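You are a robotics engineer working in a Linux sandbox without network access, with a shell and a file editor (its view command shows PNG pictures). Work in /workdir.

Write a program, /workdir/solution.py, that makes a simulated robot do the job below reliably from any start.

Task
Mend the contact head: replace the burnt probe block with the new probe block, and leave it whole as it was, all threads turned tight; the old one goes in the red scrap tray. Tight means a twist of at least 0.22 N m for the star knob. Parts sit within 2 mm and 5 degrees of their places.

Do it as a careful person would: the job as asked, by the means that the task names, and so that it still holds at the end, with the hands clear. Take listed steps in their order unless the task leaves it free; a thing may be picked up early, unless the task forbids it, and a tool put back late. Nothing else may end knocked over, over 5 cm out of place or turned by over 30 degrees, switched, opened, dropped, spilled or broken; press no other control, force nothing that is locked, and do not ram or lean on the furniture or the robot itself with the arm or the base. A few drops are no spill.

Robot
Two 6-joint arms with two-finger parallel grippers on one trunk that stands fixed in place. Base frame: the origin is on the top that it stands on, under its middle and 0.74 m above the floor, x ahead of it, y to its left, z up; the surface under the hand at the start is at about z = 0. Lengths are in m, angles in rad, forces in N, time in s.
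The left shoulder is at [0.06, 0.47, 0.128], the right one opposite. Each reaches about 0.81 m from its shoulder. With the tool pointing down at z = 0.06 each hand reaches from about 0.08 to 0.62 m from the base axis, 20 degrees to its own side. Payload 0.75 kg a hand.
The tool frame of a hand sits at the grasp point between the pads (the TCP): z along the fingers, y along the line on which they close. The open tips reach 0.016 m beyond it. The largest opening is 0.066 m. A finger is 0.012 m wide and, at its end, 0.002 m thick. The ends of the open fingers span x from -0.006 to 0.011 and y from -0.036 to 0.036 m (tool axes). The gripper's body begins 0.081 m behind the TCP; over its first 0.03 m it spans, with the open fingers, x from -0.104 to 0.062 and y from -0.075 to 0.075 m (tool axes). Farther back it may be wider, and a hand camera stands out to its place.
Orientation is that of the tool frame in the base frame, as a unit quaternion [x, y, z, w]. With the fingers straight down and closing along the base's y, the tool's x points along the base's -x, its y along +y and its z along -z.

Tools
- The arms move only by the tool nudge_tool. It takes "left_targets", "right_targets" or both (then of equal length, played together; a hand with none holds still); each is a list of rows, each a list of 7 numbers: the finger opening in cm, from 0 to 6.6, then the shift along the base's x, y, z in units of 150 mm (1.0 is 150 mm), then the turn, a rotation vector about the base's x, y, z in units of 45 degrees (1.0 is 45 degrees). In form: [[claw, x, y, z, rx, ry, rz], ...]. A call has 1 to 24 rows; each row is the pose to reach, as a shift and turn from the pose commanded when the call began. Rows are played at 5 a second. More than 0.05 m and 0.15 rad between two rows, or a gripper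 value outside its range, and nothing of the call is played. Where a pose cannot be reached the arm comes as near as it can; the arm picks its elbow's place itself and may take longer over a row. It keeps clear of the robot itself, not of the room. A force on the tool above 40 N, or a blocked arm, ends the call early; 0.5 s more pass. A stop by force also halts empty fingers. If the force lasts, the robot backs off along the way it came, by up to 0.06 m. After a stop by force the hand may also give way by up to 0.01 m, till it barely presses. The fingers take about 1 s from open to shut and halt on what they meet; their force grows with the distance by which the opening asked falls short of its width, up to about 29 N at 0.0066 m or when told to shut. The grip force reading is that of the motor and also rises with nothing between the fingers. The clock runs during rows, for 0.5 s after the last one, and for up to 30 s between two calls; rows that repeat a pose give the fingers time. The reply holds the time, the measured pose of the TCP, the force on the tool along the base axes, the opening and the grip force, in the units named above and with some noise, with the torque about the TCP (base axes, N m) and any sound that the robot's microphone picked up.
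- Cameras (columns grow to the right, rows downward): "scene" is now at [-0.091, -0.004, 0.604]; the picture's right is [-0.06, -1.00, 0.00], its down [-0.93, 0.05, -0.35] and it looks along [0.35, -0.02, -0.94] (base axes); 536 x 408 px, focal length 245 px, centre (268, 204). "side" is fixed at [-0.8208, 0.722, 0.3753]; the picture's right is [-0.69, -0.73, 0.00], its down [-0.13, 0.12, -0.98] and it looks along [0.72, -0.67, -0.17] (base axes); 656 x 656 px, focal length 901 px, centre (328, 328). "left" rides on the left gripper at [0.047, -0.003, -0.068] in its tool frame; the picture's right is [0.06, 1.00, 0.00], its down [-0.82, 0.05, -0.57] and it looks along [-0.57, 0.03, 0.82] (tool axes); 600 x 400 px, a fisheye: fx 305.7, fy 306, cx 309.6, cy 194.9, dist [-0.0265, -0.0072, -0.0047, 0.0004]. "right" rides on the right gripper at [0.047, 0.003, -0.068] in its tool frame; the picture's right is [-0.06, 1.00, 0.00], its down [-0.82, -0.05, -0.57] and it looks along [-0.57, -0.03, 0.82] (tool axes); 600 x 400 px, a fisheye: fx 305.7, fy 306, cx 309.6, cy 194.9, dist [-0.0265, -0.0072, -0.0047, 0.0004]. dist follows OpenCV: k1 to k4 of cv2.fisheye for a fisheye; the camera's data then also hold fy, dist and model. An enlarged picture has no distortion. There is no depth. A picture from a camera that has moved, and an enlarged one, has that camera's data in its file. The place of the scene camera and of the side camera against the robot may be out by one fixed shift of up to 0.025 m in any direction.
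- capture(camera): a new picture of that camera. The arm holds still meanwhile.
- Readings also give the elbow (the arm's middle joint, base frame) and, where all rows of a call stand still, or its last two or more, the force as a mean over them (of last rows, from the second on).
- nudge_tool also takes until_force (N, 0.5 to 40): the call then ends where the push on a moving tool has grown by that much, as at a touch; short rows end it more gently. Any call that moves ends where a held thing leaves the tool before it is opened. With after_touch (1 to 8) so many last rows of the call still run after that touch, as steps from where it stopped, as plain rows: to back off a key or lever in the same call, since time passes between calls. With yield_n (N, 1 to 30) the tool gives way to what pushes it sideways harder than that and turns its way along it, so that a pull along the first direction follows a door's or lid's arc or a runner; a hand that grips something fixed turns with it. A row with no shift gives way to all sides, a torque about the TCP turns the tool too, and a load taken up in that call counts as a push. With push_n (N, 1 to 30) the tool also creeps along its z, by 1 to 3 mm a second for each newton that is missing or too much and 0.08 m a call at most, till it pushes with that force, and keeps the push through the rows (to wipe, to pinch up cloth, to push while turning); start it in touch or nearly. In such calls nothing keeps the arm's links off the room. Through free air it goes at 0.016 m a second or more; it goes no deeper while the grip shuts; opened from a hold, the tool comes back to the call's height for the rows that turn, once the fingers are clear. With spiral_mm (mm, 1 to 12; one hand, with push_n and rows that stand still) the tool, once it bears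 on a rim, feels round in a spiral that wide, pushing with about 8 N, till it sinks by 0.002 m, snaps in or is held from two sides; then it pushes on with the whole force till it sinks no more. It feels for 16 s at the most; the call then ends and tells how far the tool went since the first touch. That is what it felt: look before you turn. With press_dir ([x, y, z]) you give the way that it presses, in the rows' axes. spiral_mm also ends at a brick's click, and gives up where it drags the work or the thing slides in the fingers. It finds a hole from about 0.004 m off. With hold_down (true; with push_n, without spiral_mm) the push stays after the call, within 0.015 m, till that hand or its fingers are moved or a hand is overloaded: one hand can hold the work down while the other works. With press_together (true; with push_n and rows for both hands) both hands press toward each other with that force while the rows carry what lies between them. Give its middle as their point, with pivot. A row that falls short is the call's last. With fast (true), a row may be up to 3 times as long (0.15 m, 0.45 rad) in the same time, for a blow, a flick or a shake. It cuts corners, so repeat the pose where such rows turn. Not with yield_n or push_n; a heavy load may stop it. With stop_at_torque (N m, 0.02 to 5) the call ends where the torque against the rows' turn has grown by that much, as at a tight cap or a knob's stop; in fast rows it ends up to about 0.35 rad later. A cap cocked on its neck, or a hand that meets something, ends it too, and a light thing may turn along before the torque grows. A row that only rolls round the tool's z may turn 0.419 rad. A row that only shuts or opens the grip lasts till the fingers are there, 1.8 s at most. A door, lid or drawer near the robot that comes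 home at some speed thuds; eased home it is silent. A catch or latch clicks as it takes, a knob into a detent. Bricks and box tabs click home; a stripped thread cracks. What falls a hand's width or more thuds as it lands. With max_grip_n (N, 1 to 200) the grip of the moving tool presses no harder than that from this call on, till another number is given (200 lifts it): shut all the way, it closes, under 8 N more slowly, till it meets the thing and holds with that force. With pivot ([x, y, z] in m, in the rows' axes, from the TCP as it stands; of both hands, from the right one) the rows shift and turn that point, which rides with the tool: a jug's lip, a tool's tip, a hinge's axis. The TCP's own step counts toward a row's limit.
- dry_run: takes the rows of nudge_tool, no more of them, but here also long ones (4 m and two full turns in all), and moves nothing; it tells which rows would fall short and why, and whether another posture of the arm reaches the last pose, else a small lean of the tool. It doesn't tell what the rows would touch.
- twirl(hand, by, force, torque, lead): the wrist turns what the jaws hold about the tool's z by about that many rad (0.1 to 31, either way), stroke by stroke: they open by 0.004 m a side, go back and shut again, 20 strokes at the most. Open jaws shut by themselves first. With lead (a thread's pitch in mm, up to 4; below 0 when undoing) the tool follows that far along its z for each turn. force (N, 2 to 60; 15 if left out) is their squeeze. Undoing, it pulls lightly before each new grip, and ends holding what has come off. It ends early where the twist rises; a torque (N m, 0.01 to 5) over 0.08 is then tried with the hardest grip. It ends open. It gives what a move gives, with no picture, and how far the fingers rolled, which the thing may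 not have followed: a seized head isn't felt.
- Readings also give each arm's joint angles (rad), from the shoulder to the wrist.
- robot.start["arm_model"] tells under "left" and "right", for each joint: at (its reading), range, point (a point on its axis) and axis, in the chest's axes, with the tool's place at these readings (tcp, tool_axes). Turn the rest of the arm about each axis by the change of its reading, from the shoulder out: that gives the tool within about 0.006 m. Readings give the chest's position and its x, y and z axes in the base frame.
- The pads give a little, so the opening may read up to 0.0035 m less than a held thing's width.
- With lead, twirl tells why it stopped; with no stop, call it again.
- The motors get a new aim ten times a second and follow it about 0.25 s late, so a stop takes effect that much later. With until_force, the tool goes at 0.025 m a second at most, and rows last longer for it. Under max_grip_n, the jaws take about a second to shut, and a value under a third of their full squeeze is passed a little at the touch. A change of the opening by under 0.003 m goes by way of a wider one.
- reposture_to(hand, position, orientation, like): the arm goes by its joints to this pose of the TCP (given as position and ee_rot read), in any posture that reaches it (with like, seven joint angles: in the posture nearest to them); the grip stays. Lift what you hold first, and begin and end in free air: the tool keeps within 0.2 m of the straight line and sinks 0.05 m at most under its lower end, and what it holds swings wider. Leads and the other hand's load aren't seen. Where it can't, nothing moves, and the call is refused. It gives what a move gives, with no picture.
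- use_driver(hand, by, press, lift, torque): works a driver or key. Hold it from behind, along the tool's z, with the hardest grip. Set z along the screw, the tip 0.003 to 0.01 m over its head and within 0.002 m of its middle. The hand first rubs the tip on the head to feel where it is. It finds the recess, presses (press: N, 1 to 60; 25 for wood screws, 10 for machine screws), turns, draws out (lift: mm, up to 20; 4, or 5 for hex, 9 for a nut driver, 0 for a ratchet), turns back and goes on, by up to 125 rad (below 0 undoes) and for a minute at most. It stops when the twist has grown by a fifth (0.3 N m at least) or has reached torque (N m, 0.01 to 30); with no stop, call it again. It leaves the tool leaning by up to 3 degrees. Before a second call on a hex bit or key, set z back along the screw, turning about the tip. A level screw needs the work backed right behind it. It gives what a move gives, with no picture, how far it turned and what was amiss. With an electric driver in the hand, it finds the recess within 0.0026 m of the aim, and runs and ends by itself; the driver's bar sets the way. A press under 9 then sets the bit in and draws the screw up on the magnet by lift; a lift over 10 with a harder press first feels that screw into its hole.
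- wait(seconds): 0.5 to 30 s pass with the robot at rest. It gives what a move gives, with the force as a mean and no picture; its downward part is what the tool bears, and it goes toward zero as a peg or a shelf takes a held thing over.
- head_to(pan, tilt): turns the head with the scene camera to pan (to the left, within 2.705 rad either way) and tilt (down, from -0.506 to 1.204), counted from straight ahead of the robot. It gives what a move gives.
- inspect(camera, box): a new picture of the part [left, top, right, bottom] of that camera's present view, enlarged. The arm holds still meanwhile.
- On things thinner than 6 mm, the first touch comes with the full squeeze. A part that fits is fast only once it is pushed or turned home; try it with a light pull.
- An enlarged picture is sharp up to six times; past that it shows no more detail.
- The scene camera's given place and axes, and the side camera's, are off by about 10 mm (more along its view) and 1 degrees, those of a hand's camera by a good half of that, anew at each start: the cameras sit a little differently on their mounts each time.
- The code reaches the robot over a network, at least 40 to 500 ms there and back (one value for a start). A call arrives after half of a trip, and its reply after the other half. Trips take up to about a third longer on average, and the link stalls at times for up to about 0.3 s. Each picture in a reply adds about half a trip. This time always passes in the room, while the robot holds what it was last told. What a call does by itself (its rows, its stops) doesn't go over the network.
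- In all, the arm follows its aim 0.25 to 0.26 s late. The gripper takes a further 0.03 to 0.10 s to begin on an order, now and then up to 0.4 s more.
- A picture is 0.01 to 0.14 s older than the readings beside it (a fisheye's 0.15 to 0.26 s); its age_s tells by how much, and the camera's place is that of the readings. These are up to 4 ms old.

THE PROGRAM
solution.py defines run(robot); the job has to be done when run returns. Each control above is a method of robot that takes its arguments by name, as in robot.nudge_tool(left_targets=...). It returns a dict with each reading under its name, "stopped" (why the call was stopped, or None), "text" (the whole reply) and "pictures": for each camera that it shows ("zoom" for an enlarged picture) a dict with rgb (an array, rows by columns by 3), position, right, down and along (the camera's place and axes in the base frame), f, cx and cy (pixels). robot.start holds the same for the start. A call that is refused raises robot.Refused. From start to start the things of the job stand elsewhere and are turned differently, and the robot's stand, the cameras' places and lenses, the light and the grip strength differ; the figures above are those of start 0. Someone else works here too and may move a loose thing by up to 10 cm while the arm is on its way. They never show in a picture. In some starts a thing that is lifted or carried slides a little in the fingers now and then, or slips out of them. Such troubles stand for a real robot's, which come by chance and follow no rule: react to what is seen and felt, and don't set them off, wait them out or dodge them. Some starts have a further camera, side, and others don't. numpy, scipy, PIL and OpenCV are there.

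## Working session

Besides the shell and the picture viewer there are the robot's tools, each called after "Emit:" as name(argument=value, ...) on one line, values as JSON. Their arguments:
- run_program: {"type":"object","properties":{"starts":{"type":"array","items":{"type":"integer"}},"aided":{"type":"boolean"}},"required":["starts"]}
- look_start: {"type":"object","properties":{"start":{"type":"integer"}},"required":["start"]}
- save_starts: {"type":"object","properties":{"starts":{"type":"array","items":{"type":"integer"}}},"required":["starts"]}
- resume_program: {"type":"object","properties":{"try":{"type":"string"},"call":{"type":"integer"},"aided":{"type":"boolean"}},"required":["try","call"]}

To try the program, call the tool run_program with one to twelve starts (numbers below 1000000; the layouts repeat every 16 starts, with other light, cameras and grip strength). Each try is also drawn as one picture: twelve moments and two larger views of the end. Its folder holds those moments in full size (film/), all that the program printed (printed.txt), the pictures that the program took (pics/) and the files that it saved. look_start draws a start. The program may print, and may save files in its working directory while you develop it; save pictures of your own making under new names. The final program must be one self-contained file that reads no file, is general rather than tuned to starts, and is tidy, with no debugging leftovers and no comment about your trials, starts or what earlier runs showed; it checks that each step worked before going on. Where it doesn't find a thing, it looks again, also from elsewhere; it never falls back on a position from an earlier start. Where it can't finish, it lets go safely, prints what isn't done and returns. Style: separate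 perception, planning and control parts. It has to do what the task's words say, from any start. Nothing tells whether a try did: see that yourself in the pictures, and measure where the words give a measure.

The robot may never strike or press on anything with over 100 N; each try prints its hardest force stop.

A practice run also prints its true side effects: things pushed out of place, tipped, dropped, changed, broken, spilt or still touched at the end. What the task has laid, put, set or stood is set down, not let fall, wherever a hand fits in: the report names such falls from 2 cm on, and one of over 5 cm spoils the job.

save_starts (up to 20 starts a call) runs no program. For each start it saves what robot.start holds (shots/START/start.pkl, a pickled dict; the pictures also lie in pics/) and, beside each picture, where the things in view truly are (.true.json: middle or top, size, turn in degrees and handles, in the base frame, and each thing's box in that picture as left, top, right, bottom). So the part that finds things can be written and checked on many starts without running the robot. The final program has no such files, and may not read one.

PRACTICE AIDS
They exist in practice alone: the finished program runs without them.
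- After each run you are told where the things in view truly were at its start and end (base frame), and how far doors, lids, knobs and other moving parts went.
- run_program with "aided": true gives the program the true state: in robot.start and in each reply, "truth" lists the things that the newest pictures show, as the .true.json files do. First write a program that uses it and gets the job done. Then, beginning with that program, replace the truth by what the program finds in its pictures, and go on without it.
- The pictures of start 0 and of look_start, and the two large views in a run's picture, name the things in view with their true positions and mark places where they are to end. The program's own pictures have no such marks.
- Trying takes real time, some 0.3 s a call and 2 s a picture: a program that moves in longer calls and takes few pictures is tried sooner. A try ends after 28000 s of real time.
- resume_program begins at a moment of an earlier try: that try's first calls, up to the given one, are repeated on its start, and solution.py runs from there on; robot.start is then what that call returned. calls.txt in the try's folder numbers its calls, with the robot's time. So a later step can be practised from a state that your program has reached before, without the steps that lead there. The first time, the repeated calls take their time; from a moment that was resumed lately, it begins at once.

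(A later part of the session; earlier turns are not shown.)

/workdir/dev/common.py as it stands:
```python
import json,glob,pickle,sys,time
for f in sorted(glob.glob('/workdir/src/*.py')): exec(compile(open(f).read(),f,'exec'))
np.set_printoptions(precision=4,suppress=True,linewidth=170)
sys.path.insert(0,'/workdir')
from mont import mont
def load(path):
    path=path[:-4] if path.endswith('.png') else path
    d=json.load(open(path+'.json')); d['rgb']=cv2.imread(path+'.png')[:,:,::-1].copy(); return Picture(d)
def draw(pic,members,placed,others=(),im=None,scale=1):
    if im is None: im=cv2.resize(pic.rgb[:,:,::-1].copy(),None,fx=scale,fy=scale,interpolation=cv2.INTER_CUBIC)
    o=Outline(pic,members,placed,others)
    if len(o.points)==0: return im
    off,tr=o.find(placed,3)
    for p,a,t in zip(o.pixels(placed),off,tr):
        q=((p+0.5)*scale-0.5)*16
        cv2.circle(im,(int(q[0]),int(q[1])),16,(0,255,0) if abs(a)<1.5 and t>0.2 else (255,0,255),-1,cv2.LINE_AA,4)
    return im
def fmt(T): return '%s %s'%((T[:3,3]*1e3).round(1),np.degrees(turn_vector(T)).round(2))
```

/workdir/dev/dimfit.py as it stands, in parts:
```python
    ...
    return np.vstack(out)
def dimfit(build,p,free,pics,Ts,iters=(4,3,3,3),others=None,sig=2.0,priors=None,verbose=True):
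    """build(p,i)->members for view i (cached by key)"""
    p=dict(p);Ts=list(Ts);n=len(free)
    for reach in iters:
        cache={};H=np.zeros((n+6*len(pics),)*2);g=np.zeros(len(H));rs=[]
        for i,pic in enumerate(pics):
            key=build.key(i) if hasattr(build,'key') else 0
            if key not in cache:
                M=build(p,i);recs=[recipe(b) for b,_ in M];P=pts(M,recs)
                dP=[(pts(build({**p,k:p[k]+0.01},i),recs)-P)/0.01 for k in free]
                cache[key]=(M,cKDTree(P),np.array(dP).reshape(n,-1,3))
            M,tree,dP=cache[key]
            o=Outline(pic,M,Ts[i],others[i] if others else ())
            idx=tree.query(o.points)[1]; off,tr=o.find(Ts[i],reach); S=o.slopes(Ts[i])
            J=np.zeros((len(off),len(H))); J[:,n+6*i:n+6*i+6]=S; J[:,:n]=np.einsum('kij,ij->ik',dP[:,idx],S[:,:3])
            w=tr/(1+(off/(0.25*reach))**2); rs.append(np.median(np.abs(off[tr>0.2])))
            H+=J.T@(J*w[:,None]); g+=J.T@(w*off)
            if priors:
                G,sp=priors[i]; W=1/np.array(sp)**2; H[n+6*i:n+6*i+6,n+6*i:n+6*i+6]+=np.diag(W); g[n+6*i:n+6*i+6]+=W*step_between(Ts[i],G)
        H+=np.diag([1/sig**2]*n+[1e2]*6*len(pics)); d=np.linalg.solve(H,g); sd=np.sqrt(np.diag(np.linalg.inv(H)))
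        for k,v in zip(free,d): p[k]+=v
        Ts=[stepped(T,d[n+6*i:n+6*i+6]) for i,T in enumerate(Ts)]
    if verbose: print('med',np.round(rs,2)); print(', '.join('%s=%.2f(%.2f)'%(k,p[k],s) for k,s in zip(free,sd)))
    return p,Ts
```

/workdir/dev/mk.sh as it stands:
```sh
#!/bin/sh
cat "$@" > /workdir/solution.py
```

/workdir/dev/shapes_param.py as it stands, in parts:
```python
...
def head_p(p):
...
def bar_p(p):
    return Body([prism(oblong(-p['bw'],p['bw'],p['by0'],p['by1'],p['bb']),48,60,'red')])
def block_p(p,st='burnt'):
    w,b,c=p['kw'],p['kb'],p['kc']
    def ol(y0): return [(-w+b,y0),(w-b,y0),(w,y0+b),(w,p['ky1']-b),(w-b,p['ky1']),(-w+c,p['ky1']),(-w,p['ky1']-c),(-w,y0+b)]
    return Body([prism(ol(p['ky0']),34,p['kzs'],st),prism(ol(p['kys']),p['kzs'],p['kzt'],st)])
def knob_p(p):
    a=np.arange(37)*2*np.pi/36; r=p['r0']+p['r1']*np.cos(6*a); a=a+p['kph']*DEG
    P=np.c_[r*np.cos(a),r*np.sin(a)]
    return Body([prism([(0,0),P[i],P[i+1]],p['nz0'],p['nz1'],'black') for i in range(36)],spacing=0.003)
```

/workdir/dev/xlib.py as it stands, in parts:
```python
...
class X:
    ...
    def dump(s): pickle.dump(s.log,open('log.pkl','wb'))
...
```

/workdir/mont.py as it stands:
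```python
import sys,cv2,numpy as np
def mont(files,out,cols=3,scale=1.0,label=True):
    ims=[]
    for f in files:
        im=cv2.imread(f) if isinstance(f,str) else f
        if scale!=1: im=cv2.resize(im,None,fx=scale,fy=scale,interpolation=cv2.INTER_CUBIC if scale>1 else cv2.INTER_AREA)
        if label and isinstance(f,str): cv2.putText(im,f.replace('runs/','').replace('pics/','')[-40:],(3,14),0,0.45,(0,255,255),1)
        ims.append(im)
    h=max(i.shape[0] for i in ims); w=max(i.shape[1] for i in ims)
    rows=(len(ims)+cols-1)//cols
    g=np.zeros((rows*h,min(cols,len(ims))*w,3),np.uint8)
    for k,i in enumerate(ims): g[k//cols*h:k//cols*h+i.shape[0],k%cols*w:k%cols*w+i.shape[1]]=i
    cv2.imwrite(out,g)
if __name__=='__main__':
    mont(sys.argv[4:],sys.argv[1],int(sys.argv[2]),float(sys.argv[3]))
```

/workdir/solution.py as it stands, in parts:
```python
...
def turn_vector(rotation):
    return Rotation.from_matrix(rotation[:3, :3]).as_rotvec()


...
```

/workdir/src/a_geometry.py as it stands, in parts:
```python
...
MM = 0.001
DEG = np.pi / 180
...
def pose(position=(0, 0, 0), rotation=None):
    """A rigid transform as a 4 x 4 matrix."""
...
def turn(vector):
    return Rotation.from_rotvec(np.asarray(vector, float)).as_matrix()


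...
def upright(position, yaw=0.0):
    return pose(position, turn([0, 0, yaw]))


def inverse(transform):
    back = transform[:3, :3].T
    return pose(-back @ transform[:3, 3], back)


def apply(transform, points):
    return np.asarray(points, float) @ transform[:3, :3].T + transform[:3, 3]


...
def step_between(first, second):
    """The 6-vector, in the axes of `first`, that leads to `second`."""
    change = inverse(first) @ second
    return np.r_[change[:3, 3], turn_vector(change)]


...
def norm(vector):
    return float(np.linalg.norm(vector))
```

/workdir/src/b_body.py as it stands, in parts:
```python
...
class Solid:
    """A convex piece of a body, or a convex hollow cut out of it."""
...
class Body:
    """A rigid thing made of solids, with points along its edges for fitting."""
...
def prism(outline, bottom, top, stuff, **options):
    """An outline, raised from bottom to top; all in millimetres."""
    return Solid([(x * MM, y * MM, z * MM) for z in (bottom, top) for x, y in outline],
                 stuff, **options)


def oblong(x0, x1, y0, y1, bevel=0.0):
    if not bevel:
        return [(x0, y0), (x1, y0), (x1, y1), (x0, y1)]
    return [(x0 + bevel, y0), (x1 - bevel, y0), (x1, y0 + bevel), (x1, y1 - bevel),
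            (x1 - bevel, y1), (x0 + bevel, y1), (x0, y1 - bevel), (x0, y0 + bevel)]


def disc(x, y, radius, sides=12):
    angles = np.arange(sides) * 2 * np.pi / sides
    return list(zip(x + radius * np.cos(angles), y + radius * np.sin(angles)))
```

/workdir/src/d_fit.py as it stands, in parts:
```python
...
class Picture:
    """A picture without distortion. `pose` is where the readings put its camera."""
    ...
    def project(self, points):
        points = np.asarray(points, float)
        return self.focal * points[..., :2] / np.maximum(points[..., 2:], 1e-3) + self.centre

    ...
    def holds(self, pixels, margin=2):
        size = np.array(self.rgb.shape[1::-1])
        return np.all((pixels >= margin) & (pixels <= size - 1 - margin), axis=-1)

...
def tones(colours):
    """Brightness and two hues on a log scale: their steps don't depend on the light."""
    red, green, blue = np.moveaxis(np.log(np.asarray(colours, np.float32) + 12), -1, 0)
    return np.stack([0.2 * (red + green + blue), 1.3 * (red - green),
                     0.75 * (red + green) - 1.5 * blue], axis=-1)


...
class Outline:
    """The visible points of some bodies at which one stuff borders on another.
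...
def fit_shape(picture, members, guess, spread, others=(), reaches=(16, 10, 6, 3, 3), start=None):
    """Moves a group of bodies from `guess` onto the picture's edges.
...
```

```bash
cd /workdir; cat > src/e_search.py <<'E'

def search_shape(picture, members, guesses, shifts, blur, others=(), keep=3):
    """The best of all guesses, each moved by all shifts (vectors in the camera's frame).

    Edges count up to about `blur` (metres) from where they belong. Gives (score, pose)
    pairs, at most one for each guess and neighbourhood, the best first.
    """
    distance = max(np.mean([guess[2, 3] for guess in guesses]), 0.05)
    reach = max(blur * picture.focal / distance, 1.5)
    tone = cv2.GaussianBlur(tones(picture.smooth), (0, 0), reach / 2)
    size = np.array(tone.shape[1::-1])
    found = []
    for guess in guesses:
        outline = Outline(picture, members, guess, others)
        if len(outline.points) < 12:
            continue
        some = slice(None, None, max(1, len(outline.points) // 110))
        pixels = picture.project(apply(guess, outline.points[some])[None] + shifts[:, None])
        sides = [np.clip(pixels + k * reach * outline.normals[some], 0, size - 1).round().astype(int)
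                 for k in (-1, 1)]
        change = tone[sides[1][..., 1], sides[1][..., 0]] - tone[sides[0][..., 1], sides[0][..., 0]]
        amount = np.maximum((change * outline.contrast[some]).sum(2), 0)
        agreement = amount / (np.linalg.norm(change, axis=2) + 1e-6)
        likeness = np.minimum(amount / outline.strength[some], 1) * agreement ** 2
        scores = (likeness * picture.holds(pixels, 0)).mean(1)
        for _ in range(keep):
            best = scores.argmax()
            found.append((scores[best], pose(shifts[best]) @ guess))
            scores[np.linalg.norm(shifts - shifts[best], axis=1) < 3 * blur] = 0
    return sorted(found, key=lambda pair: -pair[0])[:keep]


def grid(axes, reaches, step):
    """Points on a lattice along the given axes (columns), out to `reaches` along each."""
    counts = [int(reach / step + 1e-9) for reach in reaches]
    steps = np.meshgrid(*(np.arange(-count, count + 1) * step for count in counts))
    return np.stack([s.ravel() for s in steps], axis=1) @ axes[:3, :len(reaches)].T

E
cat > dev/he1.py <<'E'
exec(open('/workdir/dev/common.py').read()); exec(open('/workdir/dev/shapes_param.py').read())
from scipy.optimize import least_squares
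_,_,p=pickle.load(open('/tmp/Ts2.pkl','rb')); I=np.eye(4)
M=[(head_p(p),I),(bar_p(p),I),(block_p(p),I),(knob_p(p),I)]
out={}
for st in (0,4,13):
    L=pickle.load(open(f'runs/005_start{st}/log.pkl','rb')); files=sorted(glob.glob(f'runs/005_start{st}/pics/*zoom.png'))
    k=[t for t in json.load(open(f'shots/{st}/pics/000_scene.true.json'))['things'] if t['name']=='star knob'][0]['centre']; H=pose([k[0],k[1],0])
    items=[];last=None
    for n,kw,r in L:
        if n=='inspect': items.append((kw['camera'],files[len(items)],last))
        else: last=r
    for h in ('right','left'):
        it=[i for i in items if i[0]==h]; Ts=[];Rd=[]
        for _,f,r in it[3:]:
            pic=load(f[:-4]); G=inverse(pic.pose)@H; t=time.time()
            c=search_shape(pic,M,[G@upright((0,0,0),a*DEG) for a in(-4,0,4)],grid(G,(.033,.033),.003),0.003)
            fits=[fit_shape(pic,M,T,[.01]*3+[.1]*3,reaches=(14,8,5,3,3)) for s,T in c]
            b=max(fits,key=lambda f:f.count); print([round(float(s),2) for s,_ in c],[round(f.share,2) for f in fits],round(time.time()-t,1),end='; ')
            Ts.append(H@inverse(b.placed)); Rd.append(pic.pose)
        print()
        Tt=[pose(r[h+'_position'],Rotation.from_quat(r[h+'_ee_rot']).as_matrix()) for _,f,r in it[3:]]
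        Xn=inverse(Tt[0])@Rd[0]; Tt=[R@inverse(Xn) for R in Rd]
        def res(x):
            X=pose([x[0],x[1],0],turn([x[2],x[3],0]))@Xn; Y=Tt[0]@pose(x[4:7],turn(x[7:10]))@inverse(Tt[0])
            return np.concatenate([step_between(Y@a,b@inverse(X))*[1e3,1e3,1e3,200,200,200] for a,b in zip(Tt,Ts)])
        s=least_squares(res,np.zeros(10)); x=s.x
        print(st,h,'X',(x[:2]*1e3).round(1),np.degrees(x[2:4]).round(2),'Y',(x[4:7]*1e3).round(1),np.degrees(x[7:]).round(2),'res rms',np.sqrt((s.fun.reshape(-1,6)**2).mean(0)).round(2))
        out[st,h]=(pose([x[0],x[1],0],turn([x[2],x[3],0]))@Xn,Xn,[(f,r[h+'_gripper_width']) for _,f,r in it[:3]])
pickle.dump(out,open('/tmp/he.pkl','wb'))
E
time python3 dev/he1.py
```

```text
[0.36, 0.34, 0.26] [np.float64(0.84), np.float64(0.84), np.float64(0.84)] 1.7; [0.39, 0.32, 0.28] [np.float64(0.88), np.float64(0.88), np.float64(0.88)] 1.6; [0.43, 0.38, 0.26] [np.float64(0.86), np.float64(0.86), np.float64(0.86)] 1.4; [0.45, 0.38, 0.29] [np.float64(0.95), np.float64(0.95), np.float64(0.95)] 1.2; [0.45, 0.38, 0.28] [np.float64(0.85), np.float64(0.85), np.float64(0.84)] 1.4; 
0 right X [-8.5 -2.8] [0.19 0.11] Y [-3.2  3.5  3.6] [-0.1  -2.74  1.84] res rms [0.18 0.15 0.09 0.1  0.13 0.06]
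[0.49, 0.49, 0.3] [np.float64(0.92), np.float64(0.92), np.float64(0.92)] 1.5; [0.41, 0.41, 0.28] [np.float64(0.83), np.float64(0.83), np.float64(0.83)] 1.4; [0.45, 0.42, 0.32] [np.float64(0.82), np.float64(0.82), np.float64(0.82)] 1.5; [0.54, 0.47, 0.29] [np.float64(0.92), np.float64(0.92), np.float64(0.92)] 1.5; [0.45, 0.34, 0.25] [np.float64(0.8), np.float64(0.8), np.float64(0.8)] 1.6; 
0 left X [1.7 0. ] [-0.02  0.37] Y [-7.4  4.1 -2. ] [-2.06  0.81 -2.39] res rms [0.14 0.07 0.2  0.1  0.07 0.17]
[0.4, 0.39, 0.23] [np.float64(0.93), np.float64(0.93), np.float64(0.93)] 1.6; [0.46, 0.38, 0.28] [np.float64(0.92), np.float64(0.92), np.float64(0.92)] 1.7; [0.42, 0.38, 0.31] [np.float64(0.91), np.float64(0.91), np.float64(0.91)] 1.4; [0.49, 0.43, 0.32] [np.float64(0.98), np.float64(0.98), np.float64(0.98)] 1.4; [0.44, 0.43, 0.28] [np.float64(0.87), np.float64(0.87), np.float64(0.87)] 1.5; 
4 right X [4.8 1.4] [-0.32  0.62] Y [-3.   1.3 -1.3] [-0.11 -3.37 -1.17] res rms [0.14 0.44 0.11 0.41 0.25 0.86]
[0.45, 0.39, 0.31] [np.float64(0.94), np.float64(0.94), np.float64(0.94)] 1.5; [0.4, 0.35, 0.25] [np.float64(0.82), np.float64(0.82), np.float64(0.82)] 1.7; [0.41, 0.36, 0.27] [np.float64(0.88), np.float64(0.88), np.float64(0.88)] 1.6; [0.38, 0.35, 0.23] [np.float64(0.93), np.float64(0.93), np.float64(0.93)] 1.6; [0.33, 0.3, 0.22] [np.float64(0.8), np.float64(0.8), np.float64(0.8)] 1.4; 
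4 left X [ 0.9 -1.4] [ 0.1  -0.41] Y [ 1.4  4.  -2.4] [-1.17  4.48 -2.63] res rms [0.25 0.19 0.2  0.21 0.26 1.45]
[0.47, 0.33, 0.27] [np.float64(0.87), np.float64(0.87), np.float64(0.87)] 1.5; [0.58, 0.39, 0.29] [np.float64(0.9), np.float64(0.9), np.float64(0.9)] 1.6; [0.54, 0.36, 0.26] [np.float64(0.93), np.float64(0.93), np.float64(0.93)] 1.4; [0.56, 0.36, 0.27] [np.float64(0.96), np.float64(0.96), np.float64(0.96)] 1.4; [0.54, 0.35, 0.27] [np.float64(0.85), np.float64(0.85), np.float64(0.85)] 1.5; 
13 right X [4.1 1. ] [-0.63  0.02] Y [ 0.5 -3.9  1.1] [0.83 1.75 3.54] res rms [0.11 0.16 0.05 0.14 0.11 0.18]
[0.44, 0.37, 0.33] [np.float64(0.93), np.float64(0.93), np.float64(0.93)] 1.7; [0.5, 0.4, 0.34] [np.float64(0.94), np.float64(0.94), np.float64(0.94)] 1.6; [0.5, 0.39, 0.31] [np.float64(0.87), np.float64(0.87), np.float64(0.87)] 1.6; [0.49, 0.39, 0.29] [np.float64(0.95), np.float64(0.95), np.float64(0.95)] 1.8; [0.45, 0.41, 0.25] [np.float64(0.78), np.float64(0.78), np.float64(0.78)] 1.6; 
13 left X [3.3 6.1] [ 0.13 -0.65] Y [ 1.5 -3.   0.2] [ 1.34 -2.55 -0.9 ] res rms [0.08 0.03 0.05 0.12 0.05 0.18]
real	0m49.775s
user	1m30.472s
sys	0m1.541s
```

```bash
cd /workdir; cat > dev/fing1.py <<'E'
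exec(open('/workdir/dev/common.py').read()); exec(open('/workdir/dev/dimfit.py').read())
out=pickle.load(open('/tmp/he.pkl','rb'))
p=dict(xa=-5,xb=5,t=2,xc=-8,xd=14,yo=14,yi=0.5,y0=0,zt=16)
def finger(p,s):
    P=[(x,s*(y+p['y0']),p['zt']) for x in(p['xa'],p['xb']) for y in(0,p['t'])]+[(x,s*(y+p['y0']),-14) for x in(p['xc'],p['xd']) for y in(p['yi'],p['yo'])]
    Q=P[4:]+[(x,s*y,-60) for x in(-20,26) for y in(0,34)]
    return Body([Solid(np.array(P)*MM,'black'),Solid(np.array(Q)*MM,'hidden',tracked=False)],spacing=0.0008)
pics=[];Ts=[];W=[];keys=[]
for k,(X,Xn,fs) in out.items():
    for f,w in fs: pics.append(load(f[:-4]));Ts.append(inverse(X));W.append(w);keys.append(k)
def build(p,i): return [(finger(p,s),pose((0,s*W[i]/2,0))) for s in(-1,1)]
build.key=lambda i:i
ims=[]
for i in (0,1,2,3,6,15):
    ims.append(draw(pics[i],build(p,i),Ts[i]))
mont(ims,'/tmp/m.png',3,0.7)
E
python3 dev/fing1.py
```

```text
(no output)
```

View /tmp/m.png

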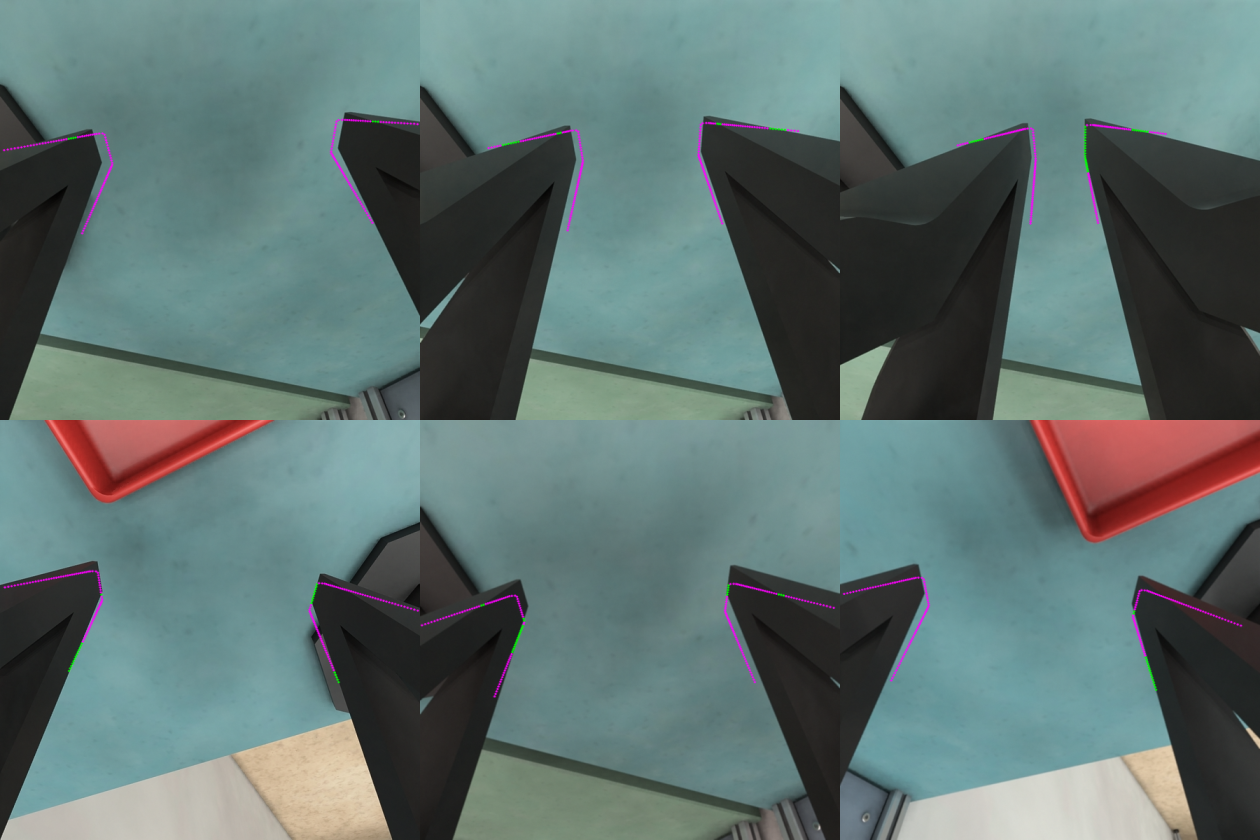

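```bash
cd /workdir; python3 - <<'E'
s=open('dev/dimfit.py').read()
s=s.replace("priors=None,verbose=True):","priors=None,verbose=True,grp=None):\n    grp=grp or list(range(len(pics)))")
s=s.replace("H=np.zeros((n+6*len(pics),)*2)","H=np.zeros((n+6*len(Ts),)*2)").replace("[1e2]*6*len(pics)","[1e2]*6*len(Ts)")
s=s.replace("M,tree,dP=cache[key]\n","M,tree,dP=cache[key]; oth=others[i] if others else (); i=grp[i]\n").replace("others[i] if others else ())","oth)")
open('dev/dimfit.py','w').write(s)
E
cat >> dev/fing1.py <<'E'
K=list(out); grp=[K.index(k) for k in keys]; T0=[inverse(out[k][0]) for k in K]
pri=[(T,[.0003,.0003,.02,.002,.002,.02]) for T in T0]
p.update(xc=-7,xd=17)
p,Ts=dimfit(build,p,'xa xb xc xd yo yi y0 t'.split(),pics,T0,iters=(20,16,12,8,6,4,3,3),grp=grp,priors=[(T,[.00003,.00003,.02,.0002,.0002,.02]) for T in T0])
for k,T,G in zip(K,Ts,T0): print(k,fmt(inverse(G)@T))
p,Ts=dimfit(build,p,'xa xb xc xd yo yi y0 t'.split(),pics,Ts,iters=(4,3,3),grp=grp,priors=[(T,[.0001,.0001,.02,.001,.001,.02]) for T in T0])
for k,T,G in zip(K,Ts,T0): print(k,fmt(inverse(G)@T))
for i in range(0,18,3):
    for j in range(3):
        f=fit_shape(pics[i+j],build(p,i+j),inverse(out[keys[i]][1]),[.007]*3+[.01]*3,start=Ts[grp[i]],reaches=(4,3,3)); print(keys[i],W[i+j],round(f.share,2),fmt(inverse(Ts[grp[i]])@f.placed))
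mont([draw(pics[i],build(p,i),Ts[grp[i]]) for i in (0,1,2,3,7,17)],'/tmp/m.png',3,0.7)
E
time python3 dev/fing1.py
```

```text
med [1.43 1.15 1.32 2.13 0.23 0.35 2.21 2.23 1.88 1.09 0.3  0.31 3.22 2.51 2.63 2.44 1.69 1.99]
xa=-0.97(0.09), xb=8.73(0.07), xc=-11.45(0.17), xd=14.41(0.09), yo=15.67(0.24), yi=3.09(0.08), y0=-0.34(0.03), t=1.68(0.11)
(0, 'right') [ 0.  -0.1 -4.8] [ 0.   -0.    0.14]
(0, 'left') [-0.   0.1 -1.1] [-0.  -0.  -0.1]
(4, 'right') [-0.   0.1  4.7] [-0.    0.   -2.06]
(4, 'left') [ 0.  -0.1  3.6] [-0.    0.    0.38]
(13, 'right') [-0.   0.  -3.3] [-0.   0.  -2.2]
(13, 'left') [ 0.  -0.1  1.9] [0.   0.   1.33]
med [0.67 0.39 0.24 1.17 0.17 0.23 0.6  0.73 0.65 0.59 0.19 0.16 1.89 1.1  1.25 0.91 0.42 0.85]
xa=-0.98(0.07), xb=8.89(0.06), xc=-11.70(0.12), xd=14.66(0.08), yo=15.46(0.19), yi=3.04(0.06), y0=-0.20(0.02), t=1.61(0.09)
(0, 'right') [ 0.2 -0.6 -5.9] [ 0.01  0.   -0.36]
(0, 'left') [-0.4  0.2 -0.6] [-0.01 -0.    0.01]
(4, 'right') [0.  0.8 4.1] [-0.04 -0.   -0.95]
(4, 'left') [ 0.2 -0.2  2.8] [0.02 0.   0.14]
(13, 'right') [-0.1  0.8 -3.4] [-0.04  0.   -0.85]
(13, 'left') [ 0.2 -0.8  1.1] [ 0.04 -0.01  0.07]
(0, 'right') 0.066 0.91 [-0.  -0.2 -0.2] [-0.13  0.38 -0.21]
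(0, 'right') 0.0349 0.97 [ 0.2 -0.2 -0.6] [-0.19  0.02 -0.23]
(0, 'right') 0.0149 1.0 [ 0.6 -0.2 -1.7] [-0.2   0.03 -0.26]
(0, 'left') 0.0662 0.84 [-0.4  0.1  0.9] [0.11 0.21 0.18]
(0, 'left') 0.0349 0.97 [-0.   0.1  0.1] [0.14 0.06 0.2 ]
(0, 'left') 0.0151 1.0 [-0.2  0.1  0.5] [0.08 0.1  0.21]
(4, 'right') 0.0659 0.89 [ 0.2  0.2 -0.5] [-0.15  0.1   0.19]
(4, 'right') 0.0352 0.97 [-0.   0.2 -0. ] [-0.14  0.06  0.2 ]
(4, 'right') 0.0149 1.0 [ 1.1  0.3 -2.4] [0.02 0.13 0.45]
(4, 'left') 0.0658 0.87 [ 0.2  0.  -0.4] [ 0.2  -0.03 -0.01]
(4, 'left') 0.0352 0.75 [-0.1  0.   0.4] [ 0.06 -0.18 -0.04]
(4, 'left') 0.0151 0.67 [ 0.1 -0.  -0.4] [ 0.06 -0.24 -0.05]
(13, 'right') 0.0664 0.67 [ 0.1  0.2 -0.2] [-0.59 -0.13  0.51]
(13, 'right') 0.0351 0.93 [ 0.2  0.4 -0.6] [-0.38  0.    0.52]
(13, 'right') 0.0148 0.98 [ 1.4  0.5 -3. ] [-0.22  0.07  0.67]
(13, 'left') 0.066 0.97 [ 0.2 -0.1 -0.4] [ 0.29 -0.14 -0.25]
(13, 'left') 0.035 1.0 [ 0.3 -0.1 -0.7] [ 0.3  -0.08 -0.07]
(13, 'left') 0.0149 1.0 [ 1.1 -0.1 -2.5] [ 0.16 -0.01 -0.03]
real	0m54.176s
user	0m53.073s
sys	0m0.311s
```

View /tmp/m.png

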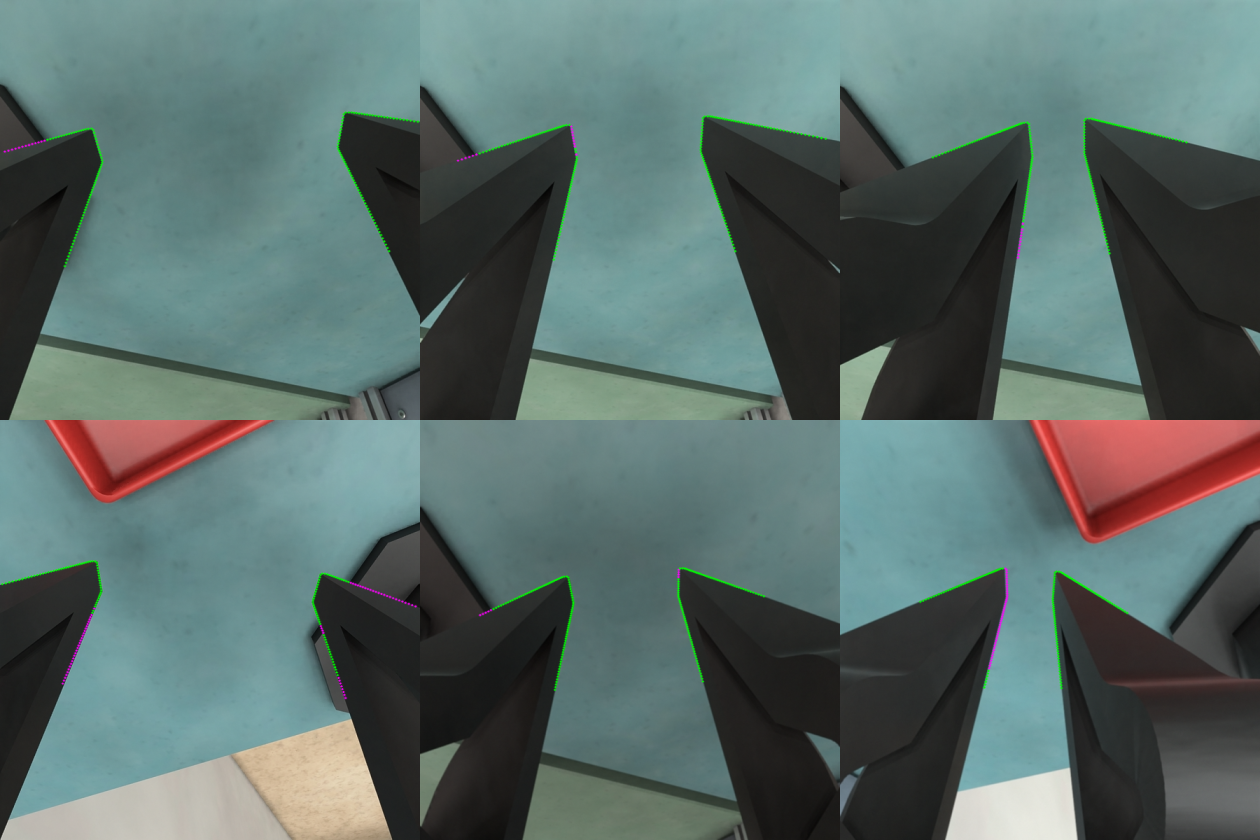

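```bash
cd /workdir
cat > src/c_shapes.py <<'E'

# All parts are drawn in the head's frame, seated: the origin lies on the bench under the
# stud, y points from the stud to the probe block and z up.

def block_outline(y0, grown=0.0):
    x, y0, y1 = 20 + grown, y0 - grown, 82 + grown
    return [(-x + 1, y0), (x - 1, y0), (x, y0 + 1), (x, y1 - 1), (x - 1, y1),
            (-x + 8, y1), (-x, y1 - 8), (-x, y0 + 1)]


def make_head():
    solids = [prism(oblong(-51.64, 51.64, -70.57, 118.54, 7.84), 0, 12.72, 'metal'),
              prism(oblong(-30, 30, -45, 95, 4), 12.72, 43.82, 'metal'),
              prism(oblong(-50, -30, 22, 68), 13, 30, 'hidden', tracked=False),
              prism(oblong(30, 50, 28, 75), 0, 36, 'hidden', tracked=False),
              prism(oblong(40, 85, 42, 62), 0, 32, 'hidden', tracked=False)]
    solids += [prism(disc(x, y, 5.89), 12, 14.71, 'black') for x in (-39, 39) for y in (-58, 106)]
    return Body(solids)


def make_block(stuff):
    return Body([prism(block_outline(22), 34, 48, stuff), prism(block_outline(36), 48, 58.8, stuff)])


def make_bar():
    return Body([prism(oblong(-13, 13, -40, 34, 3.1), 48, 60, 'red')])


def make_knob():
    angles = np.arange(37) * 2 * np.pi / 36
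    radii = 16.35 - 1.65 * np.cos(6 * angles)
    rim = np.c_[radii * np.cos(angles), radii * np.sin(angles)]
    return Body([prism([(0, 0), rim[k], rim[k + 1]], 69.7, 84.8, 'black') for k in range(36)], 1.5 * MM)


def make_finger(side):
    """A finger in the tool's frame, its pad in the plane y = 0."""
    tip = [(x, side * y, 16) for x in (-1.0, 8.9) for y in (-0.2, 1.4)]
    waist = [(x, side * y, -14) for x in (-11.7, 14.7) for y in (2.85, 15.3)]
    root = [(x, side * y, -60) for x in (-28, 27) for y in (5, 40)]
    return Body([Solid(np.array(tip + waist) * MM, 'black'),
                 Solid(np.array(waist + root) * MM, 'hidden', tracked=False)], 0.8 * MM)


HEAD, BAR, KNOB = make_head(), make_bar(), make_knob()
BURNT, NEW = make_block('burnt'), make_block('cream')
FINGERS = {side: make_finger(side) for side in (-1, 1)}
SEATED = np.eye(4)


def fingers_at(opening):
    return [(body, pose((0, side * opening / 2, 0))) for side, body in FINGERS.items()]

E
cat > dev/xhand.py <<'E'
import pickle
np.set_printoptions(precision=4,suppress=True,linewidth=170)
LOGF=open('log.txt','w')
def log(*a): print(*a,file=LOGF,flush=True)
def fmt(T): return '%s %s'%((T[:3,3]*1e3).round(1),np.degrees(turn_vector(T)).round(1))
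DOWN=np.diag([-1.,1,-1])
def tool(p,yaw,pitch=0): return pose(p,turn([0,0,yaw*DEG])@turn([0,pitch*DEG,0])@DOWN)
def thing(r,n):
    for t in r.get('truth',[]):
        if t['name']==n: return t
class H:
    def __init__(s,robot,side,origin):
        s.r=robot;s.side=side;s.last=robot.start;s.claw=6.6;s.dp=-np.array(origin);s.dR=np.eye(3);s.mount=None;s.n=0;s.rec=[]
    def read(s): return pose(s.last[s.side+'_position'],Rotation.from_quat(s.last[s.side+'_ee_rot']).as_matrix())
    def true(s):
        T=s.read(); return pose(T[:3,3]+s.dp,s.dR@T[:3,:3])
    def w(s): return s.last[s.side+'_gripper_width']
    def call(s,name,**k):
        r=getattr(s.r,name)(**k)
        if s.side+'_position' in r: s.last=r
        return r
    def show(s,tag=''):
        T=s.true(); l=s.last; h=s.side
        log(tag,fmt(T@pose(rotation=DOWN)),'F',l[h+'_ft_force'],'T',l[h+'_wrist_torque'],'w',s.w(),l[h+'_grasp_force'],'t',l['time'],l['stopped'],[x for x in l['text'].split('\n') if not x.startswith(('left','right','chest','head','time'))])
    def truth(s,*names):
        for n in names:
            t=thing(s.last,n); log('    truth',n,t and (t['centre'],t['yaw'],t['tilt']))
    def shift(s,d,w=(0,0,0),step=0.03,astep=0.12,hold=0,claw=None,**k):
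        d=np.array(d,float); w=np.array(w,float)
        if claw is not None: s.claw=claw
        n=max(1,int(np.ceil(max(norm(d)/step,norm(w)/astep))))
        while n>24-hold:
            m=20; s.shift(d*m/n,w*m/n,step*1.001,astep*1.001,**k); d=d*(n-m)/n; w=w*(n-m)/n; n-=m
        rows=[[s.claw,*(d*min(i,n)/n/0.15),*(w*min(i,n)/n/(np.pi/4))] for i in range(1,n+1+hold)]
        return s.call('nudge_tool',**{s.side+'_targets':np.array(rows).tolist()},**k)
    def err(s,G):
        T=s.true(); return G[:3,3]-T[:3,3],turn_vector(G[:3,:3]@T[:3,:3].T)
    def go(s,G,it=1,**k):
        for i in range(it):
            d,w=s.err(G); s.shift(d,w,**k)
    def trim(s,G,tol=0.0004,it=5):
        for i in range(it):
            d,w=s.err(G); log('   trim',(d*1e3).round(1),np.degrees(w).round(1))
            if norm(d[:2])<tol: break
            d[2]=0; z=s.read()[:3,2]; s.shift(d,np.cross(z,d)/0.2)
    def look(s,box=(155,0,465,310)):
        r=s.call('inspect',camera=s.side,box=list(box)); s.last={**s.last,'truth':r.get('truth',[])}; s.n+=1
        return Picture(r['pictures']['zoom'])
    def calib(s):
        pic=s.look((150,40,470,360)); G=inverse(pic.pose)@s.read(); M=fingers_at(s.w())
        c=search_shape(pic,M,[G@pose((0,0,z*MM)) for z in(-8,-4,0,4,8)],grid(G,(.015,.015),.0015),0.0015)
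        f=max((fit_shape(pic,M,G,[.007]*3+[.01]*3,start=T,reaches=(12,8,5,3,3)) for _,T in c),key=lambda f:f.count)
        s.mount=inverse(f.placed); log('calib',round(f.share,2),fmt(inverse(G)@f.placed))
    def fingers(s): return [(b,inverse(s.mount)@T) for b,T in fingers_at(s.w())]
    def see(s,M,wide=False,others=(),box=(155,0,465,310)):
        pic=s.look(box); G=inverse(s.true()@s.mount); O=s.fingers()+list(others)
        if wide:
            c=search_shape(pic,M,[G@upright((0,0,0),a*DEG) for a in(-4,0,4)],grid(G,(.033,.033),.003),0.003,O)
            f=max((fit_shape(pic,M,T,[.01]*3+[.1]*3,O,reaches=(14,8,5,3,3)) for _,T in c),key=lambda f:f.count)
        else: f=fit_shape(pic,M,G,[.003]*3+[.02]*3,O,reaches=(10,6,4,3))
        T=inverse(f.placed)@inverse(s.mount); log('see',round(f.share,2),f.count,'change',fmt(inverse(s.true())@T))
        R=s.read(); s.dp=T[:3,3]-R[:3,3]; s.dR=T[:3,:3]@R[:3,:3].T
        s.rec.append(dict(n=s.n,placed=f.placed,mount=s.mount,w=s.w(),cam=pic.pose)); pickle.dump(s.rec,open(s.side+'_rec.pkl','wb'))
        return pic
def origin(robot):
    k=thing(robot.start,'star knob')['centre']; return np.array([k[0],k[1],0])
FULL=[(HEAD,SEATED),(BAR,SEATED),(BURNT,SEATED),(KNOB,SEATED)]
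E
cat > dev/e5.py <<'E'
def run(robot):
    o=origin(robot); R=H(robot,'right',o); L=H(robot,'left',o)
    L.go(tool(np.array([0.25,0.33,0.28])-o,0)); R.last=L.last
    R.go(tool((0.02,-0.15,0.24),0))
    R.go(tool((0.0,-0.2,0.12),90)); R.calib()
    R.go(tool((0.0,-0.02,0.15),90),it=2); R.see(FULL,True)
    R.go(tool((0,0,0.115),90),it=2); R.see(FULL)
    G=tool((0,0,0.087),90)
    R.go(G,it=2,step=0.01); R.trim(G); R.see(FULL); R.trim(G); R.show('at')
    R.shift((0,0,0),claw=0); R.show('shut'); R.see(FULL); R.truth('star knob')
    for i in range(4):
        r=R.call('twirl',hand='right',by=-12,force=20,lead=-1.0); R.show('twirl'); log(r['text']); R.see(FULL[:3]); R.truth('star knob','clamp bar')
        if R.last['right_grasp_force']>5: break
E
dev/mk.sh src/*.py dev/xhand.py dev/e5.py
```

```text
(no output)
```

Emit:
run_program(starts=[0], aided=true)

```text
start 0: the program ran to its end; ended at 277 s after 30 calls; force stops 0; side effects: none; picture: runs/007_start0/film.png
truly, at the start (base frame, m): new probe block middle [0.031, -0.282, 0.017], turned -54.0 degrees; clamp bar middle [0.18, -0.077, 0.054], turned -90.0 degrees; star knob middle [0.18, -0.074, 0.073], turned -90.0 degrees; burnt probe block middle [0.18, -0.022, 0.051], turned -90.0 degrees; scrap tray top [0.175, 0.2, 0.004], turned -90.0 degrees; leaflet middle [0.424, -0.088, 0.133], turned -80.0 degrees; red scrap tray middle [0.175, 0.2, 0.018], turned -90.0 degrees
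truly, at the end (base frame, m): new probe block middle [0.031, -0.282, 0.017], turned -54.0 degrees; clamp bar middle [0.18, -0.077, 0.054], turned -89.0 degrees; star knob middle [0.18, -0.074, 0.08], turned -84.0 degrees; burnt probe block middle [0.18, -0.022, 0.051], turned -90.0 degrees; scrap tray top [0.175, 0.2, 0.004], turned -90.0 degrees; leaflet middle [0.424, -0.088, 0.133], turned -80.0 degrees; red scrap tray middle [0.175, 0.2, 0.018], turned -90.0 degrees
```

```bash
cd /workdir; d=$(ls -d runs/*/ | tail -1); grep -v '^left_\|^right_\|^chest\|^head\|^time' $d/log.txt; cat $d/calls.txt | tail -12;  python3 mont.py /tmp/m.png 3 0.7 $(ls $d/pics/*_zoom.png | tail -n +2| head -6)
```

```text
calib 1.0 [ 9.3  3.3 -5.9] [-0.3  0.1 -0.8]
see 0.89 629 change [-1.6 -4.8 -2.8] [2.3 1.5 1.3]
see 0.92 525 change [-0.2  1.3  0.6] [-0.3  0.1 -0.4]
   trim [0.9 0.3 3.7] [ 0.1 -0.  -0.3]
   trim [0.8 0.4 3.9] [ 0.1 -0.  -0.3]
   trim [0.7 0.4 3.9] [ 0.1 -0.  -0.2]
   trim [-1.6  0.7  4. ] [ 0.2  0.5 -0.1]
   trim [-1.1 -1.1  3.8] [-0.3  0.5 -0.1]
see 0.93 460 change [-0.3  0.4  0.2] [-0.  -0.  -0.2]
   trim [ 1.7 -0.1  4. ] [ 0.1 -0.3 -0.2]
   trim [1.  0.3 4.2] [ 0.1 -0.1 -0.3]
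   trim [0.2 0.1 4.5] [ 0.2  0.1 -0.2]
at [-0.2 -0.1 82.5] [-0.3  0.1 90.2] F [0.1, -2.5, 0.6] T [-0.01, 0.05, -0.04] w 0.066 0.1 t 28.1 None []
shut [-0.2  0.8 82.7] [-0.4 -0.2 90.6] F [-1.2, -1.4, 1.8] T [0.04, 0.19, 0.02] w 0.0304 28.4 t 29.7 None []
see 0.94 372 change [-0.4 -0.1 -0. ] [-0.  -0.   0.1]
    truth star knob ([0.18, -0.074, 0.073], -90.0, 0)
twirl [ 0.2  0.7 79.3] [-0.1 -0.8 54. ] F [-0.1, 2.8, 0.1] T [-0.06, -0.01, 0.0] w 0.0476 0.1 t 98.5 None ['fingers rolled: -12.008', 'strokes: 6']
fingers rolled: -12.008
strokes: 6
see 0.7 258 change [-0.1 -0.1 -0.1] [-0.1 -0.  -0.2]
    truth star knob ([0.18, -0.074, 0.075], -125.0, 0)
    truth clamp bar ([0.18, -0.077, 0.054], -90.0, 0)
twirl [-1.6  0.4 79.9] [   0.5   -0.6 -161.3] F [0.4, -0.3, -0.3] T [0.07, -0.02, 0.01] w 0.0469 0.1 t 154.7 None ['fingers rolled: -12.008', 'strokes: 5']
fingers rolled: -12.008
strokes: 5
see 0.65 193 change [-0.6  0.7 -0.1] [0.2 0.3 0. ]
    truth star knob ([0.18, -0.074, 0.077], -162.0, 0)
    truth clamp bar ([0.18, -0.077, 0.054], -90.0, 0)
twirl [-0.3  0.1 77.8] [0.  0.  9.8] F [0.7, -0.3, 0.1] T [0.05, 0.0, 0.0] w 0.0446 0.0 t 221.0 None ['fingers rolled: -7.732', 'strokes: 5']
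fingers rolled: -7.732
strokes: 5
see 0.72 187 change [-0.5 -0.   0.6] [0.3 0.4 0.1]
    truth star knob ([0.18, -0.074, 0.079], -41.0, 0)
    truth clamp bar ([0.18, -0.077, 0.054], -90.0, 0)
twirl [-0.1  0.5 80.5] [  1.1   0.3 155.8] F [0.5, 1.1, 0.7] T [-0.03, -0.03, -0.07] w 0.0469 0.0 t 276.8 None ['fingers rolled: -12.008', 'strokes: 5']
fingers rolled: -12.008
strokes: 5
see 0.63 181 change [-0.3  0.4 -0.3] [0.3 0.1 0.1]
    truth star knob ([0.18, -0.074, 0.08], -84.0, 0)
    truth clamp bar ([0.18, -0.077, 0.054], -89.0, 0)
19 27.2 s nudge_tool
20 28.1 s nudge_tool
21 29.7 s nudge_tool
22 30.0 s inspect
23 98.5 s twirl
24 98.8 s inspect
25 154.7 s twirl
26 154.9 s inspect
27 221.0 s twirl
28 221.2 s inspect
29 276.8 s twirl
30 277.0 s inspect
```

View /tmp/m.png

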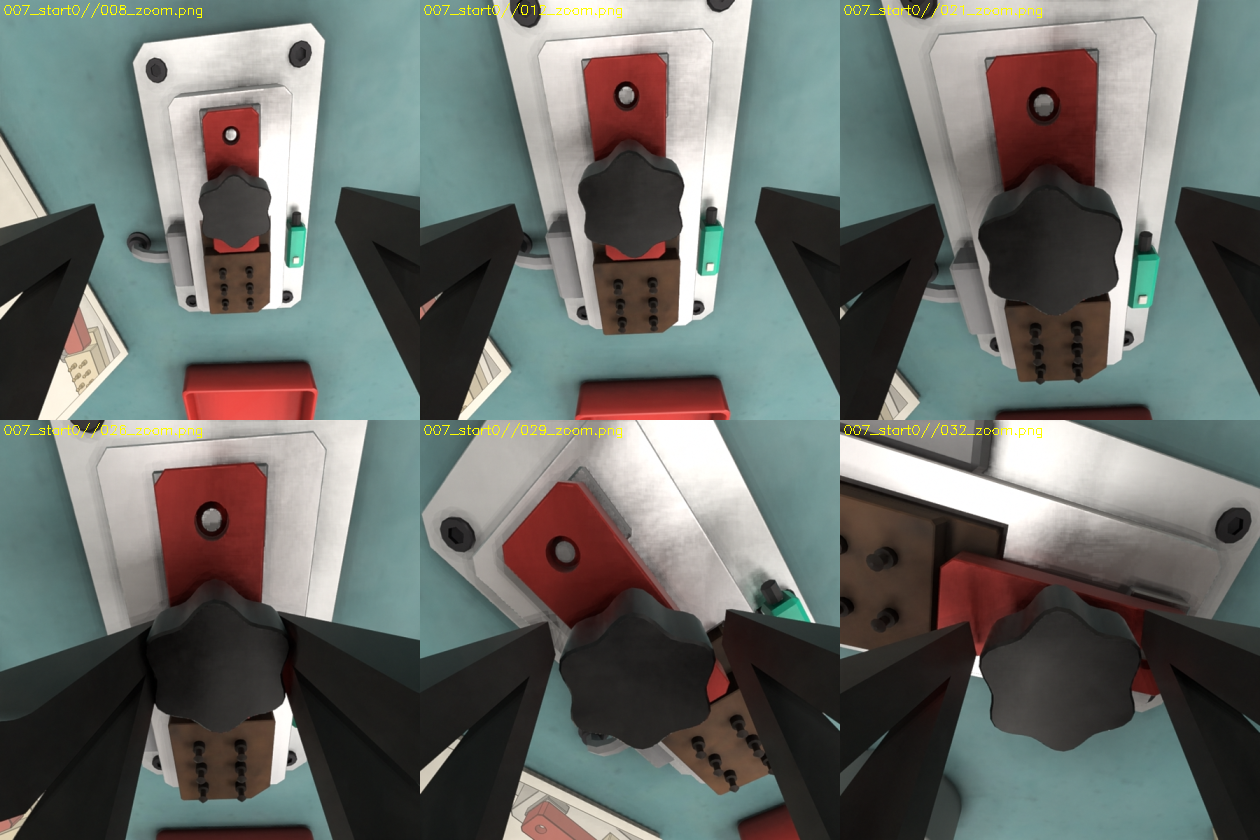

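```bash
cd /workdir; python3 -c "
import pickle,numpy as np
r=pickle.load(open('runs/007_start0/right_rec.pkl','rb')); print('MOUNT0=np.array(%s)'%np.round(r[0]['mount'],6).tolist())" > dev/m0.py
cat > dev/e6.py <<'E'
def run(robot):
    o=np.array([0.18,-0.074,0]); R=H(robot,'right',o); R.mount=MOUNT0
    R.call('wait',seconds=0.5); R.dp=R.dp+[-0.003,-0.003,-0.002]; R.dR=turn(np.array([-2.0,1.5,-1])*DEG)
    R.claw=R.w()*100
    R.go(tool((0,0,0.115),90)); R.see(FULL[:3],True)
    G=tool((0,0,0.094),90)
    R.go(G,it=3,step=0.01); R.see(FULL[:3]); R.show('at')
    for i in range(4):
        r=R.call('twirl',hand='right',by=-12,force=20,lead=-1.0); R.show('twirl'); R.look(); R.truth('star knob','clamp bar')
        if R.last['right_grasp_force']>5: break
E
dev/mk.sh src/*.py dev/xhand.py dev/m0.py dev/e6.py
```

```text
(no output)
```

Emit:
resume_program(try="007_start0", call=30, aided=true)

```text
start 0: the program ran to its end; ended at 494 s after 13 calls; force stops 0; side effects: none; picture: runs/008_start0/film.png
truly, at the start (base frame, m): new probe block middle [0.031, -0.282, 0.017], turned -54.0 degrees; clamp bar middle [0.18, -0.077, 0.054], turned -90.0 degrees; star knob middle [0.18, -0.074, 0.073], turned -90.0 degrees; burnt probe block middle [0.18, -0.022, 0.051], turned -90.0 degrees; scrap tray top [0.175, 0.2, 0.004], turned -90.0 degrees; leaflet middle [0.424, -0.088, 0.133], turned -80.0 degrees; red scrap tray middle [0.175, 0.2, 0.018], turned -90.0 degrees
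truly, at the end (base frame, m): new probe block middle [0.031, -0.282, 0.017], turned -54.0 degrees; clamp bar middle [0.18, -0.077, 0.054], turned -90.0 degrees; star knob middle [0.177, -0.079, 0.08], turned -56.0 degrees; burnt probe block middle [0.18, -0.022, 0.051], turned -90.0 degrees; scrap tray top [0.175, 0.2, 0.004], turned -90.0 degrees; leaflet middle [0.424, -0.088, 0.133], turned -80.0 degrees; red scrap tray middle [0.175, 0.2, 0.018], turned -90.0 degrees
```

```bash
cd /workdir; d=$(ls -d runs/*/ | tail -1); cat $d/log.txt; cat $d/calls.txt | tail -4;  python3 mont.py /tmp/m.png 3 0.7 $(ls $d/pics/*_zoom.png | tail -n 3)
```

```text
see 0.78 394 change [-5.1 -7.4 -5.8] [ 3.7 -0.5  0.3]
see 0.73 355 change [0.7 1.  2. ] [-0.1  0.3 -0.5]
at [ 0.4 -2.5 92.2] [-0.1  0.6 90.5] F [1.4, 2.7, 0.3] T [0.09, 0.01, 0.0] w 0.0478 0.1 t 289.8 None []
twirl [ -0.3   0.3 102.3] [ -0.2   0.8 -48.5] F [0.8, 2.7, 0.1] T [-0.04, 0.04, -0.01] w 0.0474 0.1 t 373.7 None ['fingers rolled: -12.008', 'strokes: 7']
    truth star knob ([0.18, -0.074, 0.08], 45.0, 0)
    truth clamp bar ([0.18, -0.077, 0.054], -90.0, 0)
twirl [ -0.3   1.4 106.2] [ 1.4  0.4 96.7] F [1.0, 1.9, -0.1] T [-0.06, -0.01, 0.02] w 0.0535 0.0 t 430.2 None ['fingers rolled: -12.008', 'strokes: 5']
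    truth star knob ([0.18, -0.074, 0.08], 37.0, 0)
    truth clamp bar ([0.18, -0.077, 0.054], -90.0, 0)
twirl [ -0.1   1.2 115.9] [  1.7  -1.2 148.5] F [-0.6, -0.2, 1.3] T [0.01, 0.0, -0.04] w 0.0 21.4 t 493.9 the grip shut on nothing ['fingers rolled: -10.542', 'strokes: 5', 'stopped: the grip shut on nothing']
    truth star knob ([0.177, -0.079, 0.08], -56.0, 29)
    truth clamp bar ([0.18, -0.077, 0.054], -90.0, 0)
40 430.2 s twirl
41 430.5 s inspect
42 493.9 s twirl
43 494.1 s inspect
```

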